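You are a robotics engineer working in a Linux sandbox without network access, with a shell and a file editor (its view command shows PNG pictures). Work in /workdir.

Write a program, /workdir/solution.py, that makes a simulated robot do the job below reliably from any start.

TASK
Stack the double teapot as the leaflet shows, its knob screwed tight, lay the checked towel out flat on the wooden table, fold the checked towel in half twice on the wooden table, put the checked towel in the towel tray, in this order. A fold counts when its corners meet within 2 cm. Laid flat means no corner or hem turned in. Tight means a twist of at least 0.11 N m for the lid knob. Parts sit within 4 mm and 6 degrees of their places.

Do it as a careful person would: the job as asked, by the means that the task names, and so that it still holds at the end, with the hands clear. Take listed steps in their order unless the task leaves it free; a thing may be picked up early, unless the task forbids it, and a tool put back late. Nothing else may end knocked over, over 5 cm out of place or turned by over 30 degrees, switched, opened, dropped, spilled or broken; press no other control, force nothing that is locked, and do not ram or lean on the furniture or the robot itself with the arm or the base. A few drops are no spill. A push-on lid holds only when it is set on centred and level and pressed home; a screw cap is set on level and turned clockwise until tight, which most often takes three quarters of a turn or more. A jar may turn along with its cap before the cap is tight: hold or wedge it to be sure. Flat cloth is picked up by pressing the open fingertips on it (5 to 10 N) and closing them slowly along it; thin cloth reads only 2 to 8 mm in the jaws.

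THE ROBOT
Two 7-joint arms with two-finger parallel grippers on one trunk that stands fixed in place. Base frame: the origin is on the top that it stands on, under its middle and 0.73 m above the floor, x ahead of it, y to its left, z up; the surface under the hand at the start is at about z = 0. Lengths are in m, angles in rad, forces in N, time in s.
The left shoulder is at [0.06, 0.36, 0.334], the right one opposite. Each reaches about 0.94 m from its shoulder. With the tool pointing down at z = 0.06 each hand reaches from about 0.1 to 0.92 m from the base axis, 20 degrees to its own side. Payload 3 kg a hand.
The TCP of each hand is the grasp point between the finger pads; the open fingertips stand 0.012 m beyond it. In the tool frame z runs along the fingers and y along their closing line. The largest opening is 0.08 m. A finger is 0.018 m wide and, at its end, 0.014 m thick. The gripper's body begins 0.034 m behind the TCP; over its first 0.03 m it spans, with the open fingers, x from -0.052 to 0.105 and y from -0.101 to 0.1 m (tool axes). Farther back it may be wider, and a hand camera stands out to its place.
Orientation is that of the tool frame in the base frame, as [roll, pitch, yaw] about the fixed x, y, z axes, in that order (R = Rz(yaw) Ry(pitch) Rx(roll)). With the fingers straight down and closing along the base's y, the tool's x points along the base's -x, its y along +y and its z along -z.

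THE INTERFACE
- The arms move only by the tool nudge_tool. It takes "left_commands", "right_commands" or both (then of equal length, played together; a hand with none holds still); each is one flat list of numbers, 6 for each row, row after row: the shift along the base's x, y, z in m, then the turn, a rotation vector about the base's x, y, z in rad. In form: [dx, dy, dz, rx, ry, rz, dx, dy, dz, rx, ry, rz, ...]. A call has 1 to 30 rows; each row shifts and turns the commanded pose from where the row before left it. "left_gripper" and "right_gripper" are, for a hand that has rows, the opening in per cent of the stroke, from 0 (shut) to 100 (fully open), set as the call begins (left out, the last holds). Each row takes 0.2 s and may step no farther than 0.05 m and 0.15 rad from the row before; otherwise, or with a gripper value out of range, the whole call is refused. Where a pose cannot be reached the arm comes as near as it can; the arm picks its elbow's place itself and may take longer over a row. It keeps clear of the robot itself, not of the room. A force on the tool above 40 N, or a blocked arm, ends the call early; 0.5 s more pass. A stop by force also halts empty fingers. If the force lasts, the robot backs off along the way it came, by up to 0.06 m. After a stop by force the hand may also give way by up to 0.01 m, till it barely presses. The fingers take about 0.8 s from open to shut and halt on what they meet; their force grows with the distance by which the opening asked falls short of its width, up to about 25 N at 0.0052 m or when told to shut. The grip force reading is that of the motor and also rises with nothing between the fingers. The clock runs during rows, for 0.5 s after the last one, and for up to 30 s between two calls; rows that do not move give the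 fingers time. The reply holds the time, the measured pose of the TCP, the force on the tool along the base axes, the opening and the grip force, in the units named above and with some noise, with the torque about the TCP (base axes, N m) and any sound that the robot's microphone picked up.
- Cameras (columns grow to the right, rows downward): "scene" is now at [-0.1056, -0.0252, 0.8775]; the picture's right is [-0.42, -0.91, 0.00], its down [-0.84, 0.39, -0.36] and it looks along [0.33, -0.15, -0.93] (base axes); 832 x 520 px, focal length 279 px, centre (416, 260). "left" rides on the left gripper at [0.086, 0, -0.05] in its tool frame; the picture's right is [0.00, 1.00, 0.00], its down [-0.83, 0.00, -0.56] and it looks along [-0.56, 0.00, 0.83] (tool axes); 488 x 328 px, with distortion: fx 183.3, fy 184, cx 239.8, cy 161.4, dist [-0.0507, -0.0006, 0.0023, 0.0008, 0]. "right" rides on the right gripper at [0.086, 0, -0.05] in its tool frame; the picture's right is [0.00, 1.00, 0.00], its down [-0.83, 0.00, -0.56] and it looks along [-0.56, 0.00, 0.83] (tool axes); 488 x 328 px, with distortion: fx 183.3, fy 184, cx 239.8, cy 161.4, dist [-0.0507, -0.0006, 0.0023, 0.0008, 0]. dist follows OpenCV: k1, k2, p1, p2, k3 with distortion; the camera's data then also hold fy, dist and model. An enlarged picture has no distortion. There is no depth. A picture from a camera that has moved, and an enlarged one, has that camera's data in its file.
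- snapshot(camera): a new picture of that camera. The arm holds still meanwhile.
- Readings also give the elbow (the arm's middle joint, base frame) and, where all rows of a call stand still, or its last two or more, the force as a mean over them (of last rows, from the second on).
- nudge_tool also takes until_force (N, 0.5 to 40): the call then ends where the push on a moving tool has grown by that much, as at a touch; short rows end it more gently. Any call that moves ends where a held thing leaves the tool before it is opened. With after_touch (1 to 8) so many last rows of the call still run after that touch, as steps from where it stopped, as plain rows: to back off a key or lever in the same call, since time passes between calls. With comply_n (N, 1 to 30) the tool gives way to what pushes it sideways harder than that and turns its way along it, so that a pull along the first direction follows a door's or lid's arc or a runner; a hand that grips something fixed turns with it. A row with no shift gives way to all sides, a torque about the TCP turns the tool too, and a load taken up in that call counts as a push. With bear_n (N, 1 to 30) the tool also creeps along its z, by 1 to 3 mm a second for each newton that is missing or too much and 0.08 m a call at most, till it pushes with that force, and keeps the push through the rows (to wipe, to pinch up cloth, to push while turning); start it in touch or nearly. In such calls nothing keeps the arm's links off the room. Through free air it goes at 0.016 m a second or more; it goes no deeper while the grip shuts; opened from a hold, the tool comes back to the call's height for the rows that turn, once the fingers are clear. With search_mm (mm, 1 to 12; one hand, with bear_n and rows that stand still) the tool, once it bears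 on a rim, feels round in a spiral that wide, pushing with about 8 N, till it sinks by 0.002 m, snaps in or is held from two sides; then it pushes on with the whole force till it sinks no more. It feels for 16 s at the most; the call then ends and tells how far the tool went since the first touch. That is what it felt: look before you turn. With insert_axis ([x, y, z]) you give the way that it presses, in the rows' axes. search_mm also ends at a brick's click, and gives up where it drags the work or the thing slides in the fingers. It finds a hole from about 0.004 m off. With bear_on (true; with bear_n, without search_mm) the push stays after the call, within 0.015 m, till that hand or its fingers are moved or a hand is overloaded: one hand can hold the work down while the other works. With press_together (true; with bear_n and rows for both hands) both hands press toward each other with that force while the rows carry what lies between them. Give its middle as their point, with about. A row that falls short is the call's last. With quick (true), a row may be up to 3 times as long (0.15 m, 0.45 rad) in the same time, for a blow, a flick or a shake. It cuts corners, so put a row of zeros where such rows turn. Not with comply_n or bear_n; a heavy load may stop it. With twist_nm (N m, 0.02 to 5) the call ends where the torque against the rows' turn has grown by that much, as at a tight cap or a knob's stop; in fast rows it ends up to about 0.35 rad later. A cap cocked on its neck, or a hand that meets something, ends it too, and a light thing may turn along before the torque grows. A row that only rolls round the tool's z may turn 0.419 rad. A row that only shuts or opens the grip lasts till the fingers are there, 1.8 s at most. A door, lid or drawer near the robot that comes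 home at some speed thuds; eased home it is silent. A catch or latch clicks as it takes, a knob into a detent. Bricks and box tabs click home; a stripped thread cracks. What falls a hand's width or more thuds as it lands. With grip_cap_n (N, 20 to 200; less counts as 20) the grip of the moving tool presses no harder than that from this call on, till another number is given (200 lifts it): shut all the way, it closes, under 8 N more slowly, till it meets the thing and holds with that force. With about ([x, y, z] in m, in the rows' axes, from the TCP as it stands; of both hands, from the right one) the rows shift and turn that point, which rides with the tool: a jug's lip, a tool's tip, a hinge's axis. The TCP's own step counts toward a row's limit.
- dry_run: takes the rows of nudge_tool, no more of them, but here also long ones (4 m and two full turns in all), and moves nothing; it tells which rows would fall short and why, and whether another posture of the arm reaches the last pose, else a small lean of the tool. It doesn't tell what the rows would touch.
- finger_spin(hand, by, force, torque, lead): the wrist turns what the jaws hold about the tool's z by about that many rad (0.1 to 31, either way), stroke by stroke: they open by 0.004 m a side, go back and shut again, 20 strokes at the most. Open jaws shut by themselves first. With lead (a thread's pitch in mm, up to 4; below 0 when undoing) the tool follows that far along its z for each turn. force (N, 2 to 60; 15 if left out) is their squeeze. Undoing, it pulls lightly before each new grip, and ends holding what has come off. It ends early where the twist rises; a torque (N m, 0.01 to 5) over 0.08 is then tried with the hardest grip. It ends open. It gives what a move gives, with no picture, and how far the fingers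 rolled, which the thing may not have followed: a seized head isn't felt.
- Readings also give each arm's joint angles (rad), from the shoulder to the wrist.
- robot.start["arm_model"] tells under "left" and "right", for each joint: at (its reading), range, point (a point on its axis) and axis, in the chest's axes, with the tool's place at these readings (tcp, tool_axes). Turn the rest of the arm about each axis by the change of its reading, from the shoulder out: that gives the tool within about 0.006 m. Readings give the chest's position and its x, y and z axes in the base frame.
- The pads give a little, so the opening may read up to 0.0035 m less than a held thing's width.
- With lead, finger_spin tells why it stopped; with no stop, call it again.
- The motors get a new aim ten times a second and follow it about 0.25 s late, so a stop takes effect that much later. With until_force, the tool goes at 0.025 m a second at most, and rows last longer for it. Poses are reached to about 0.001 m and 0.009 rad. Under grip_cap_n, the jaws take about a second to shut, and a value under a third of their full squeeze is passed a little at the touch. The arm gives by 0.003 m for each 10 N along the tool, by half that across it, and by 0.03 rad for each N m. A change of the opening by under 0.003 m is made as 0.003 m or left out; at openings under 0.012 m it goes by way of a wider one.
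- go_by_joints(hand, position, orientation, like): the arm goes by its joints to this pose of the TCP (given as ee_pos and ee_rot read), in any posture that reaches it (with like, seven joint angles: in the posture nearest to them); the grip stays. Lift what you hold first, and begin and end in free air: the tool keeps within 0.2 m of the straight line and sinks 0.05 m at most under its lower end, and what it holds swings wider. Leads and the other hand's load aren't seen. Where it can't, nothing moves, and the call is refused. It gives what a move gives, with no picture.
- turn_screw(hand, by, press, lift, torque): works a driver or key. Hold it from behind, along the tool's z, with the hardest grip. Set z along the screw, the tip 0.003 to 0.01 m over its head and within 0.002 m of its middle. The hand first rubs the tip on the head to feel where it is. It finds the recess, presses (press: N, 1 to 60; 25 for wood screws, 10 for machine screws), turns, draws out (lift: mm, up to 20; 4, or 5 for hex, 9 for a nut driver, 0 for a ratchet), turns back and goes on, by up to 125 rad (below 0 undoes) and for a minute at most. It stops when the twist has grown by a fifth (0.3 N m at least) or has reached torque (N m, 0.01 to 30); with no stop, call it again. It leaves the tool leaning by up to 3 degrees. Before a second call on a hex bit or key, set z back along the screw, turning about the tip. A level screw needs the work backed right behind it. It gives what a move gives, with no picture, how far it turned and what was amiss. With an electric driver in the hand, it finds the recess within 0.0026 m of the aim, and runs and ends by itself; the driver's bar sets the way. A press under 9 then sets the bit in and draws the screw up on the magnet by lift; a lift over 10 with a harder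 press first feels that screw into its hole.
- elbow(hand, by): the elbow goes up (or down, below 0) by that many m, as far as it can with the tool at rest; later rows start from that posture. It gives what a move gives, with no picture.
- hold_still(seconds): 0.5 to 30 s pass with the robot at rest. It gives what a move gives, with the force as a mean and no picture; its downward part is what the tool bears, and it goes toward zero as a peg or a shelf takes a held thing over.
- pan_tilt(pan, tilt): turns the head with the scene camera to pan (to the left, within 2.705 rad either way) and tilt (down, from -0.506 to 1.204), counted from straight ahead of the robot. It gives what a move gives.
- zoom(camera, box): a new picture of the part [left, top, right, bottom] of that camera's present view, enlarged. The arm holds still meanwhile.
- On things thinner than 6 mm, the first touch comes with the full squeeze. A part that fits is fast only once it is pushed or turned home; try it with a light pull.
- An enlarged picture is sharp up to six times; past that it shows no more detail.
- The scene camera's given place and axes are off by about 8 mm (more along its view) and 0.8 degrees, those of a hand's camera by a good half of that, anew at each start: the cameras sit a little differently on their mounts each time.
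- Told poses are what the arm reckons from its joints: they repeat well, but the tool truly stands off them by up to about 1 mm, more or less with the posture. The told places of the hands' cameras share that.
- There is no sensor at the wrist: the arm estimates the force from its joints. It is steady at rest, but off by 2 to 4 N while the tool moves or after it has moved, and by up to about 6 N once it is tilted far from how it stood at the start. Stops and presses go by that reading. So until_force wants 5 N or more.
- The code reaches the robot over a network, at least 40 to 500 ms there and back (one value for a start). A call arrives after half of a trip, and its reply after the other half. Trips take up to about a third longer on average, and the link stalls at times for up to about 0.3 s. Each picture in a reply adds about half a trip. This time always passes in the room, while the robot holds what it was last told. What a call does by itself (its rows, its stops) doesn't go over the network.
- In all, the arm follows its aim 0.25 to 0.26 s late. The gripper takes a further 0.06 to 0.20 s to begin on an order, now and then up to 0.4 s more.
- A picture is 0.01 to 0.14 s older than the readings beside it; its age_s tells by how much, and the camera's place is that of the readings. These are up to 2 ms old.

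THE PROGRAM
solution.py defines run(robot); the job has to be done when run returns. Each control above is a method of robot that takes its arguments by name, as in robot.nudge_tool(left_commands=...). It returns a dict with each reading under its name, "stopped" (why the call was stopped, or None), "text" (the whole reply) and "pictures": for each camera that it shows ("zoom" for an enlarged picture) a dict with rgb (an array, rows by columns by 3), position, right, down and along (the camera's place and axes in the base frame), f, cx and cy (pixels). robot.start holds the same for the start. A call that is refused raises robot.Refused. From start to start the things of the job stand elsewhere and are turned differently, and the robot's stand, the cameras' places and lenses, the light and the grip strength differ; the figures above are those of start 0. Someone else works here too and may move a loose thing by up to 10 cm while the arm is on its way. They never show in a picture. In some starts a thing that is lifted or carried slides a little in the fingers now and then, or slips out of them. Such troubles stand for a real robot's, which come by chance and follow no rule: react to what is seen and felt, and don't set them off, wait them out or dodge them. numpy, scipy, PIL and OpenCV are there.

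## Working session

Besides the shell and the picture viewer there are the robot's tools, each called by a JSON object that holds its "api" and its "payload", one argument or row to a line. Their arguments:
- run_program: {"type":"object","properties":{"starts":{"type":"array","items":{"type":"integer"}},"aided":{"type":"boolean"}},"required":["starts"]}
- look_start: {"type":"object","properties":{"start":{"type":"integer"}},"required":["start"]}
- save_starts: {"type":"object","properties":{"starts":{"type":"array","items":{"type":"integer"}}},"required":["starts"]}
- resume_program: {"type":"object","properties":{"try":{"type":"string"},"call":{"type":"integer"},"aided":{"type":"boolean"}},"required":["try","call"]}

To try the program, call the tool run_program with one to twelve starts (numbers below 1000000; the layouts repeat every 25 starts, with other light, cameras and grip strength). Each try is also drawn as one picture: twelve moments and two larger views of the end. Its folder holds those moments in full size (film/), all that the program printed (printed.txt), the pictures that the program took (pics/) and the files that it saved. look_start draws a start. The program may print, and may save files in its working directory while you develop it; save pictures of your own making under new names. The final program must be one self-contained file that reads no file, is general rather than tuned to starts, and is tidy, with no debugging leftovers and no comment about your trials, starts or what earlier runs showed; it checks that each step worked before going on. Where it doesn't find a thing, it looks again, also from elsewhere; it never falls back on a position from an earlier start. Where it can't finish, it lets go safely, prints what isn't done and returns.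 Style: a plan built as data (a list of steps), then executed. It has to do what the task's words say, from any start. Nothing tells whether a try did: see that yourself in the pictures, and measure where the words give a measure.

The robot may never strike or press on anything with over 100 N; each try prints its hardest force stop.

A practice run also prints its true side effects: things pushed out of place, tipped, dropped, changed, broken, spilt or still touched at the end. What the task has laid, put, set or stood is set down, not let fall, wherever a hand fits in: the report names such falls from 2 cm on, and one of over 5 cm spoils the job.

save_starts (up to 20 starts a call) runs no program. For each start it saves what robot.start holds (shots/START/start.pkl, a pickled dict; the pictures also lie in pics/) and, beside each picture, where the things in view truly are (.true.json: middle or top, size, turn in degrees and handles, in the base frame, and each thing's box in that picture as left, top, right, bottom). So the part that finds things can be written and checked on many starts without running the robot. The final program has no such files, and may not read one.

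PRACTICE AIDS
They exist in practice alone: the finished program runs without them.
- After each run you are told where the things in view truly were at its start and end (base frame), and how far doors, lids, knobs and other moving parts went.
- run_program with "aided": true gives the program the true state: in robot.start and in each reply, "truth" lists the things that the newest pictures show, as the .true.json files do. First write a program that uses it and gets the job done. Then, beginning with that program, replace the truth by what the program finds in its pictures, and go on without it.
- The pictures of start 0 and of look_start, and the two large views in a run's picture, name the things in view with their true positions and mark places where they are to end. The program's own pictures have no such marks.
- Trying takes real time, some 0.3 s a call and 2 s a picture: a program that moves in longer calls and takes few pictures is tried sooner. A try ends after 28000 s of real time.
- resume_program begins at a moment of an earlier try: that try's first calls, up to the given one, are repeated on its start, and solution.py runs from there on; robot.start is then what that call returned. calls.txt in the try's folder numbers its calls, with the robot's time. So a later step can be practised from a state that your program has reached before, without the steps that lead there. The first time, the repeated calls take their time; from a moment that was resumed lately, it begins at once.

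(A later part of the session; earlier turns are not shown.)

```bash
cd /workdir; ./s2 171
```

```text
106: call 170 in row 3 (right hand): the torque grew by the amount asked; the commande [] [0.5569, -0.316, 0.2248]; ok find c16 move c16 teapot c37 strainer c58 lid c79 collar c100 knob c121 screw c173; pinch l 2.8 r 2.5; see .1123 [292 389 288 391] mis 15 c205 o1.0 t0.008; see .1137 [292 392 291 397] mis 13 c220 o1.0 t0.008; e+1.5; e-4.8; pinch r 2.8 l 2.3; see .0624 [145 390 165 395] mis 22 c244 F1 [-34,24,0] [4,20,0]; slide [2,43,0]; see .0618 [145 385 165 402] mis 14 c252 F1 [-34,21,-9] [4,20,0]; c271 F2 39 [[-26,-6,6],[3,20,1],[0,0,1],[5,15,16]] z31; slide [-86,96,0]; c284 F2 38 [[26,8,5],[0,-20,1],[0,0,1],[-3,-14,15]] z28; c288 F2 38 [[26,8,5],[0,-20,1],[0,0,1],[-3,-14,15]] z28; slide [-5,81,0]; c296 F2 37 [[24,7,3],[-2,-19,1],[0,0,-2],[-4,-14,15]] z27; TRAY 39 [[25,0,9],[-10,-18,5],[0,0,5],[-10,-13,20]] 0.031 c315; ok lay c205 pull c220 fold c244 fold c271 turn c284 towel c315; 
107: call 170 in row 2 (right hand): the torque grew by the amount asked; the commande [] [0.5593, -0.3156, 0.2302]; ok find c16 move c16 teapot c37 strainer c58 lid c79 collar c100 knob c121 screw c173; pinch l 2.8 r 2.5; see .1137 [292 390 292 390] mis 12 c204 o1.0 t0.007; see .1141 [291 390 294 395] mis 12 c219 o1.0 t0.007; e+1.6; e-3.5; pinch r 2.8 l 2.8; call 239 ['left (row 4: the arm would meet the other arm; short by 0.008 m and 0.017 rad)'] [0.4639, 0.0644, 0.1193]; !! fold once | the left arm falls short c219-239; call 243 ['left (row 2: the arm would meet the other arm; short by 0.013 m and 0.0 rad)'] [0.454, 0.0735, 0.1566]; !! backing off | the left arm falls short c239-243; call 244 ['left (row 1: the arm would meet the other arm; short by 0.011 m and 0.017 rad)'] [0.454, 0.0735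, 0.1566]; !! fold once | the left arm falls short c243-244; call 248 ['left (row 2: the arm would meet the other arm; short by 0.01 m and 0.0 rad)'] [0.4449, 0.0834, 0.1945]; !! backing off | the left arm falls short c244-248; call 249 ['left (row 1: the arm would meet the other arm; short by 0.011 m and 0.017 rad)'] [0.4449, 0.0834, 0.1945]; !! fold once | the left arm falls short c248-249; call 253 ['left (row 3: the arm would meet the other arm; short by 0.013 m and 0.0 rad)'] [0.435, 0.0935, 0.2315]; !! backing off | the left arm falls short c249-253; call 254 ['left (row 2: the arm would meet the other arm; short by 0.017 m and 0.017 rad)'] [0.4348, 0.0935, 0.2315]; !! fold once | the left arm falls short c253-254; call 258 ['left (row 3: the arm would meet the other arm; short by 0.01 m and 0.0 rad)'] [0.4253, 0.1032, 0.2698]; see .0600 [146 407 143 396] mis 21 c263 F1 [-2,11,-1] [2,9,0]; !! fold once | is not lying flat c258-263; !! pull square | is not lying flat c263-263; 
108: survey collarerr(-2.5 -5.0 12.1) tilt 4/6; call 170 in row 2 (right hand): the torque grew by the amount asked; the commande [] [0.5558, -0.3165, 0.2294]; ok find c16 move c16 teapot c37 strainer c58 lid c79 collar c100 knob c121 screw c173; pinch l 2.4 r 2.9; see .1140 [291 386 290 397] mis 16 c204 o1.0 t0.01; !! lay | is not lying flat c175-204; see .1140 [290 386 291 397] mis 16 c211 o1.0 t0.01; pinch l 2.9 r 2.5; see .1142 [291 375 301 397] mis 18 c238 o1.0 t0.012; !! lay | is not lying flat c206-238; see .1144 [291 373 300 398] mis 20 c245 o1.0 t0.012; pinch l 2.4 r 2.6; see .1135 [292 388 279 393] mis 19 c272 o0.99 t0.008; !! lay | is not lying flat c240-272; see .1135 [292 387 283 394] mis 18 c279 o0.99 t0.008; pinch l 2.8 r 2.6; see .1139 [292 380 282 398] mis 19 c306 o1.0 t0.015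; !! lay | is not lying flat c274-306; see .1138 [293 379 283 397] mis 19 c313 o1.0 t0.015; pinch l 2.4 r 9.6; see .1148 [292 381 294 400] mis 13 c340 o1.0 t0.015; !! lay | is not lying flat c308-340; see .1146 [293 381 292 399] mis 13 c347 o1.0 t0.015; pinch l 2.4 r 2.6; see .1144 [294 376 291 396] mis 14 c374 o1.0 t0.015; !! lay | is not lying flat c342-374; 
111: call 177 in row 3 (right hand): the torque grew by the amount asked; the commande [] [0.5565, -0.3152, 0.22]; ok find c16 move c16 teapot c37 strainer c58 lid c79 collar c100 knob c128 screw c180; pinch l 2.5 r 2.7; see .1130 [289 389 292 390] mis 14 c211 o0.99 t0.008; see .1136 [289 389 298 394] mis 14 c226 o1.0 t0.008; e+3.5; e-1.3; pinch r 3.0 l 2.7; call 246 ['left (row 5: the arm would meet the other arm; short by 0.021 m and 0.035 rad)'] [0.4626, 0.0651, 0.1192]; !! fold once | the left arm falls short c226-246; call 250 ['left (row 1: the arm would meet the other arm; short by 0.005 m and 0.0 rad)'] [0.4531, 0.0739, 0.156]; !! backing off | the left arm falls short c246-250; call 251 ['left (row 1: the arm would meet the other arm; short by 0.021 m and 0.017 rad)'] [0.4531, 0.0739, 0.156]; !! fold once | the left arm falls short c250-251; call 255 ['left (row 1: the arm would meet the other arm; short by 0.005 m and 0.0 rad)'] [0.4434, 0.0838, 0.1937]; !! backing off | the left arm falls short c251-255; call 256 ['left (row 1: the arm would meet the other arm; short by 0.021 m and 0.017 rad)'] [0.4434, 0.0838, 0.1937]; !! fold once | the left arm falls short c255-256; call 260 ['left (row 3: the arm would meet the other arm; short by 0.013 m and 0.0 rad)'] [0.4338, 0.0937, 0.2316]; !! backing off | the left arm falls short c256-260; call 261 ['left (row 1: the arm would meet the other arm; short by 0.022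 m and 0.017 rad)'] [0.4338, 0.0937, 0.2316]; !! fold once | the left arm falls short c260-261; call 265 ['left (row 3: the arm would meet the other arm; short by 0.007 m and 0.0 rad)'] [0.4242, 0.1032, 0.269]; see .0598 [146 408 140 397] mis 21 c270 F1 [-2,12,-1] [2,9,0]; !! fold once | is not lying flat c265-270; !! pull square | is not lying flat c270-270; 
113: survey knoberr(-172.3 -166.1 10.0) tilt 111/0 collarerr(172.0 159.0 11.7) tilt 40/0; !! move parts that would | no way to take the knob c16-24; !! move parts that would | no way to take the knob c28-32; !! move parts that would | no way to take the knob c36-40; !! move parts that would | no way to take the knob c44-48; 
114: call 179 in row 4 (right hand): the torque grew by the amount asked; the commande [] [0.5953, -0.3412, 0.2205]; ok find c16 move c20 teapot c42 strainer c63 lid c88 collar c109 knob c130 screw c182; pinch l 2.5 r 2.9; see .1132 [288 387 294 395] mis 14 c213 o1.0 t0.007; see .1127 [292 387 296 394] mis 16 c228 o0.99 t0.007; e+1.8; e-3.0; pinch r 2.5 l 2.9; call 248 ['left (row 5: the arm would meet the other arm; short by 0.037 m and 0.07 rad)'] [0.4779, 0.0495, 0.1187]; !! fold once | the left arm falls short c228-248; call 252 ['left (row 2: the arm would meet the other arm; short by 0.013 m and 0.0 rad)'] [0.4684, 0.0592, 0.1563]; !! backing off | the left arm falls short c248-252; call 253 ['left (row 1: the arm would meet the other arm; short by 0.017 m and 0.035 rad)'] [0.4684, 0.0593, 0.1563]; !! fold once | the left arm falls short c252-253; call 257 ['left (row 2: the arm would meet the other arm; short by 0.003 m and 0.0 rad)'] [0.4583, 0.0689, 0.1941]; !! backing off | the left arm falls short c253-257; call 258 ['left (row 1: the arm would meet the other arm; short by 0.016 m and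 0.035 rad)'] [0.4583, 0.069, 0.1941]; !! fold once | the left arm falls short c257-258; call 262 ['left (row 3: the arm would meet the other arm; short by 0.01 m and 0.0 rad)'] [0.4487, 0.0791, 0.2313]; !! backing off | the left arm falls short c258-262; call 263 ['left (row 2: the arm would meet the other arm; short by 0.036 m and 0.052 rad)'] [0.4489, 0.0792, 0.2314]; !! fold once | the left arm falls short c262-263; call 267 ['left (row 3: the arm would meet the other arm; short by 0.009 m and 0.0 rad)'] [0.4393, 0.0885, 0.269]; !! backing off | the left arm falls short c263-267; !! fold once | is not lying flat c267-272; !! pull square | is not lying flat c272-272; 
115: call 192 in row 3 (right hand): the torque grew by the amount asked; the commande [] [0.5601, -0.3161, 0.2298]; ok find c16 move c38 teapot c59 strainer c80 lid c101 collar c122 knob c143 screw c195; pinch l 2.5 r 2.7; see .1139 [291 392 293 400] mis 13 c229 o1.0 t0.007; see .1148 [292 389 299 397] mis 14 c244 o1.0 t0.007; e+3.9; e-1.9; pinch r 2.9 l 2.7; see .0602 [145 412 145 399] mis 20 c268 F1 [-2,15,-4] [1,10,0]; slide [-1,48,0]; see .0598 [147 405 149 404] mis 18 c276 F1 [-3,13,-6] [2,9,0]; c295 F2 15 [[-4,11,7],[2,9,1],[0,0,1],[-2,14,6]] z22; slide [-86,101,0]; c308 F2 13 [[4,-11,5],[-3,-9,1],[0,0,2],[-1,-13,4]] z22; c312 F2 13 [[4,-11,5],[-3,-9,1],[0,0,2],[-1,-13,4]] z22; slide [26,27,0]; c320 F2 13 [[5,-11,6],[-2,-11,1],[0,0,1],[2,-13,4]] z22; slide [-1,55,0]; c328 F2 13 [[4,-10,6],[-1,-10,1],[0,0,1],[2,-13,4]] z22; !! put in the t | the arm has no room over the tray c308-348; see .0190 [165 119 148 103] mis 16 c362 F2 94 [[2,-94,26],[-1,-5,22],[0,0,23],[-1,-80,24]] z37; !! put in the t | is not neatly folded twice c355-362; !! turn the folded towel | is not neatly folded twice c362-362; !!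 fold again | is not neatly folded once c362-362; !! fold once | is not lying flat c362-362; !! pull square | is not lying flat c362-362; 
117: call 202 in row 2 (right hand): the torque grew by the amount asked; the commande [] [0.5544, -0.3163, 0.2208]; ok find c16 move c20 teapot c41 strainer c62 lid c83 collar c104 knob c125 screw c205; pinch l 2.8 r 2.8; see .1129 [289 386 294 396] mis 13 c238 o1.0 t0.007; see .1133 [292 387 296 395] mis 16 c253 o0.99 t0.007; e+3.1; e-5.7; pinch r 2.8 l 2.8; call 273 ['left (row 4: the arm would meet the other arm; short by 0.025 m and 0.052 rad)'] [0.463, 0.0645, 0.1192]; !! fold once | the left arm falls short c253-273; call 277 ['left (row 2: the arm would meet the other arm; short by 0.013 m and 0.0 rad)'] [0.4525, 0.0739, 0.1568]; !! backing off | the left arm falls short c273-277; call 278 ['left (row 1: the arm would meet the other arm; short by 0.014 m and 0.017 rad)'] [0.4525, 0.0739, 0.1568]; !! fold once | the left arm falls short c277-278; call 282 ['left (row 2: the arm would meet the other arm; short by 0.006 m and 0.0 rad)'] [0.443, 0.0839, 0.1945]; !! backing off | the left arm falls short c278-282; call 283 ['left (row 1: the arm would meet the other arm; short by 0.014 m and 0.017 rad)'] [0.443, 0.0839, 0.1946]; !! fold once | the left arm falls short c282-283; call 287 ['left (row 3: the arm would meet the other arm; short by 0.01 m and 0.0 rad)'] [0.4326, 0.093, 0.2319]; !! backing off | the left arm falls short c283-287; call 288 ['left (row 2: the arm would meet the other arm; short by 0.03 m and 0.052 rad)'] [0.4324, 0.0931, 0.2319]; !! fold once | the left arm falls short c287-288; call 292 ['left (row 3: the arm would meet the other arm; short by 0.007 m and 0.0 rad)'] [0.4227, 0.1033, 0.2696]; see .0595 [146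 412 143 395] mis 22 c297 F1 [-2,13,-1] [4,9,0]; !! fold once | is not lying flat c292-297; !! pull square | is not lying flat c297-297; 
120: !! move parts that would | stopped in row 7 (right hand): the force on the tool passed its limit at 40 N (the reading c36-48; call 215 in row 2 (right hand): the torque grew by the amount asked; the commande [] [0.56, -0.3192, 0.2298]; ok find c36 move c61 teapot c82 strainer c103 lid c124 collar c145 knob c166 screw c218; pinch l 2.7 r 2.4; see .1130 [288 391 284 396] mis 15 c253 o0.99 t0.008; see .1126 [289 391 290 392] mis 13 c268 o0.99 t0.007; e+2.5; e-4.0; pinch r 2.7 l 2.7; call 288 ['left (row 4: the arm would meet the other arm; short by 0.016 m and 0.035 rad)'] [0.4512, 0.0767, 0.119]; !! fold once | the left arm falls short c268-288; call 292 ['left (row 2: the arm would meet the other arm; short by 0.013 m and 0.0 rad)'] [0.4424, 0.0857, 0.1567]; !! backing off | the left arm falls short c288-292; call 293 ['left (row 1: the arm would meet the other arm; short by 0.012 m and 0.017 rad)'] [0.4424, 0.0857, 0.1566]; !! fold once | the left arm falls short c292-293; call 297 ['left (row 2: the arm would meet the other arm; short by 0.007 m and 0.0 rad)'] [0.4329, 0.0953, 0.1937]; !! backing off | the left arm falls short c293-297; call 298 ['left (row 1: the arm would meet the other arm; short by 0.012 m and 0.017 rad)'] [0.4329, 0.0953, 0.1937]; !! fold once | the left arm falls short c297-298; call 302 ['left (row 3: the arm would meet the other arm; short by 0.011 m and 0.0 rad)'] [0.423, 0.1048, 0.2319]; !! backing off | the left arm falls short c298-302; call 303 ['left (row 2: the arm would meet the other arm; short by 0.008 m and 0.017 rad)'] [0.423, 0.1048, 0.2319]; !! fold once | the left arm falls short c302-303;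 call 307 ['left (row 3: the arm would meet the other arm; short by 0.005 m and 0.0 rad)'] [0.4139, 0.1145, 0.2694]; see .0594 [145 407 144 399] mis 20 c312 F1 [-3,10,-1] [3,8,0]; !! fold once | is not lying flat c307-312; !! pull square | is not lying flat c312-312; 
121: call 170 in row 3 (right hand): the torque grew by the amount asked; the commande [] [0.5615, -0.3151, 0.2299]; ok find c16 move c16 teapot c37 strainer c58 lid c79 collar c100 knob c121 screw c173; pinch l 2.5 r 2.9; see .1136 [290 393 291 395] mis 13 c204 o1.0 t0.006; see .1140 [289 392 296 396] mis 12 c219 o1.0 t0.006; e+3.4; e-3.8; pinch r 2.9 l 2.9; call 239 ['left (row 4: the arm would meet the other arm; short by 0.017 m and 0.035 rad)'] [0.4622, 0.0677, 0.1187]; !! fold once | the left arm falls short c219-239; call 243 ['left (row 1: the arm would meet the other arm; short by 0.006 m and 0.0 rad)'] [0.4523, 0.0777, 0.1555]; !! backing off | the left arm falls short c239-243; call 244 ['left (row 1: the arm would meet the other arm; short by 0.013 m and 0.017 rad)'] [0.4523, 0.0777, 0.1556]; !! fold once | the left arm falls short c243-244; call 248 ['left (row 2: the arm would meet the other arm; short by 0.007 m and 0.0 rad)'] [0.4429, 0.087, 0.1936]; !! backing off | the left arm falls short c244-248; call 249 ['left (row 1: the arm would meet the other arm; short by 0.013 m and 0.017 rad)'] [0.4429, 0.087, 0.1936]; !! fold once | the left arm falls short c248-249; call 253 ['left (row 3: the arm would meet the other arm; short by 0.013 m and 0.0 rad)'] [0.4327, 0.0966, 0.2315]; !! backing off | the left arm falls short c249-253; call 254 ['left (row 2: the arm would meet the other arm; short by 0.028 m and 0.035 rad)'] [0.4325, 0.0967, 0.2315]; !! fold once | the left arm falls short c253-254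; call 258 ['left (row 3: the arm would meet the other arm; short by 0.007 m and 0.0 rad)'] [0.423, 0.1063, 0.2687]; see .0598 [144 412 143 397] mis 21 c263 F1 [-3,14,1] [0,10,0]; !! fold once | is not lying flat c258-263; !! pull square | is not lying flat c263-263; 
122: !! find the things | the strainer is nowhere to be seen c0-58; call 246 in row 3 (right hand): the torque grew by the amount asked; the commande [] [0.5749, -0.3878, 0.2298]; ok find c88 move c92 teapot c113 strainer c134 lid c155 collar c176 knob c197 screw c249; !! lay | is not between the fingers c251-265; pinch l 2.9 r 2.5; see .1131 [289 393 290 394] mis 14 c306 o1.0 t0.007; see .1132 [290 391 295 393] mis 16 c321 o0.99 t0.007; e+1.3; e-5.2; pinch r 2.7 l 2.7; call 341 ['left (row 5: the arm would meet the other arm; short by 0.02 m and 0.035 rad)'] [0.4554, 0.0028, 0.1187]; !! fold once | the left arm falls short c321-341; call 345 ['left (row 2: the arm would meet the other arm; short by 0.013 m and 0.0 rad)'] [0.4454, 0.0122, 0.1565]; !! backing off | the left arm falls short c341-345; call 346 ['left (row 1: the arm would meet the other arm; short by 0.021 m and 0.035 rad)'] [0.4454, 0.0122, 0.1565]; !! fold once | the left arm falls short c345-346; call 350 ['left (row 3: the arm would meet the other arm; short by 0.013 m and 0.0 rad)'] [0.4355, 0.0219, 0.1942]; !! backing off | the left arm falls short c346-350; call 351 ['left (row 1: the arm would meet the other arm; short by 0.02 m and 0.035 rad)'] [0.4355, 0.0219, 0.1941]; !! fold once | the left arm falls short c350-351; call 355 ['left (row 2: the arm would meet the other arm; short by 0.006 m and 0.0 rad)'] [0.4258, 0.0315, 0.2317]; !! backing off | the left arm falls short c351-355; call 356 ['left (row 1: the arm would meet the other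 arm; short by 0.021 m and 0.035 rad)'] [0.4256, 0.0315, 0.2317]; !! fold once | the left arm falls short c355-356; call 360 ['left (row 3: the arm would meet the other arm; short by 0.013 m and 0.0 rad)'] [0.4167, 0.0412, 0.2693]; !! backing off | the left arm falls short c356-360; call 361 ['left (row 2: the arm would meet the other arm; short by 0.02 m and 0.035 rad)'] [0.4168, 0.0412, 0.2694]; !! fold once | the left arm falls short c360-361; 
124: call 53 in row 9 (right hand): the held thing left the tool; the commanded pose ['heardd'] [0.3649, -0.707, 0.2702]; !! put the strainer in th | stopped in row 9 (right hand): the held thing left the tool; the commanded pose is now the c42-53; !! put the strainer in th | the strainer is nowhere to be seen c57-119; !! put the strainer in th | the strainer is nowhere to be seen c123-177; !! put the strainer in th | the strainer is nowhere to be seen c181-235; !! put the strainer in th | the strainer is nowhere to be seen c237-295; 
```

```bash
cd /workdir; dev/jj 171_start107 235 239; dev/jj 171_start115 261 265; dev/jj 171_start114 246 248; ls runs/171_start108/pics | grep zoom.png | sed -n '38,52p' | tr '\n' ' '; grep zoom runs/171_start108/calls.txt | awk '{printf "%s ",$1}'
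```

```text
235 L 1.3 0.6 -0.1 2.1 -0.9 0.1 -0.3 [309,12,44] el[6,186,550] g2.8 R 0.9 0.6 -0.1 2.0 -0.5 0.6 0.5 [311,373,46] el[274,34,547] g2.8
236 L 1.4 0.6 -0.2 2.2 -1.0 0.0 -0.1 [279,13,18] el[0,160,541] g2.8 R 0.9 0.7 -0.1 2.0 -0.5 0.6 0.6 [283,373,19] el[262,47,530] g2.8
237 L 1.4 0.6 -0.2 2.2 -1.0 0.1 -0.1 [279,13,26] el[-2,165,547] g39.7 R 0.9 0.7 -0.1 2.0 -0.5 0.6 0.6 [283,373,26] el[262,43,535] g39.7
238 L 1.2 0.4 0.0 2.3 -0.8 0.2 -0.4 [279,13,117] el[-44,215,601] g39.7 R 0.9 0.5 -0.1 2.0 -0.5 0.8 0.5 [283,373,119] el[271,-2,583] g39.7
239 L 0.9 -0.0 0.4 2.6 -0.0 0.5 -1.1 [180,104,153] el[-141,261,651] g79.7 R 0.9 0.5 -0.1 2.0 -0.5 0.8 0.5 [283,373,119] el[271,-2,583] g39.7
261 L 1.3 0.6 -0.1 2.2 -1.1 0.1 -0.0 [281,15,17] el[9,175,541] g2.7 R 0.8 0.7 0.1 2.0 -0.7 0.7 0.7 [281,375,19] el[296,49,529] g2.9
262 L 1.3 0.6 -0.1 2.2 -1.1 0.1 -0.0 [280,14,25] el[6,180,547] g39.8 R 0.8 0.7 0.1 2.0 -0.7 0.7 0.7 [281,375,28] el[296,46,534] g39.8
263 L 1.1 0.4 0.1 2.3 -0.9 0.2 -0.3 [279,16,117] el[-38,225,601] g39.8 R 0.7 0.5 0.2 2.0 -0.6 0.8 0.6 [283,376,119] el[298,2,580] g39.8
264 L 0.8 -0.1 0.5 2.7 0.1 0.5 -1.2 [160,124,160] el[-168,261,656] g79.7 R 0.7 0.5 0.2 2.0 -0.6 0.8 0.6 [282,375,119] el[298,2,580] g39.8
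265 L 0.8 -0.1 0.5 2.7 0.1 0.5 -1.2 [161,124,160] el[-167,260,655] g79.7 R 0.4 -0.1 0.1 2.0 -0.1 1.5 -0.4 [482,234,420] el[310,-173,658] g79.7
246 L 1.4 0.6 -0.2 2.1 -0.8 0.1 -0.3 [303,15,25] el[4,164,539] g40.0 R 1.0 0.7 -0.2 2.0 -0.4 0.5 0.5 [304,372,27] el[248,40,535] g40.3
247 L 1.3 0.4 -0.0 2.2 -0.7 0.2 -0.5 [303,16,118] el[-36,209,595] g40.0 R 1.0 0.5 -0.2 2.1 -0.4 0.7 0.4 [303,373,119] el[260,-4,583] g40.3
248 L 0.9 0.1 0.3 2.6 -0.2 0.4 -1.0 [206,96,147] el[-117,258,644] g79.9 R 1.0 0.5 -0.2 2.1 -0.4 0.7 0.4 [303,373,119] el[260,-4,583] g40.3
136_zoom.png 143_zoom.png 146_zoom.png 207_zoom.png 209_zoom.png 215_zoom.png 240_zoom.png 247_zoom.png 253_zoom.png 277_zoom.png 284_zoom.png 290_zoom.png 314_zoom.png 321_zoom.png 326_zoom.png 2 4 5 6 7 8 10 12 14 16 18 20 22 28 35 37 39 41 43 49 56 58 60 62 64 70 77 79 81 83 85 91 98 100 102 104 106 112 119 121 175 177 182 204 211 216 238 245 250 272 279 284 306 313 318 340 347 352 374 
```

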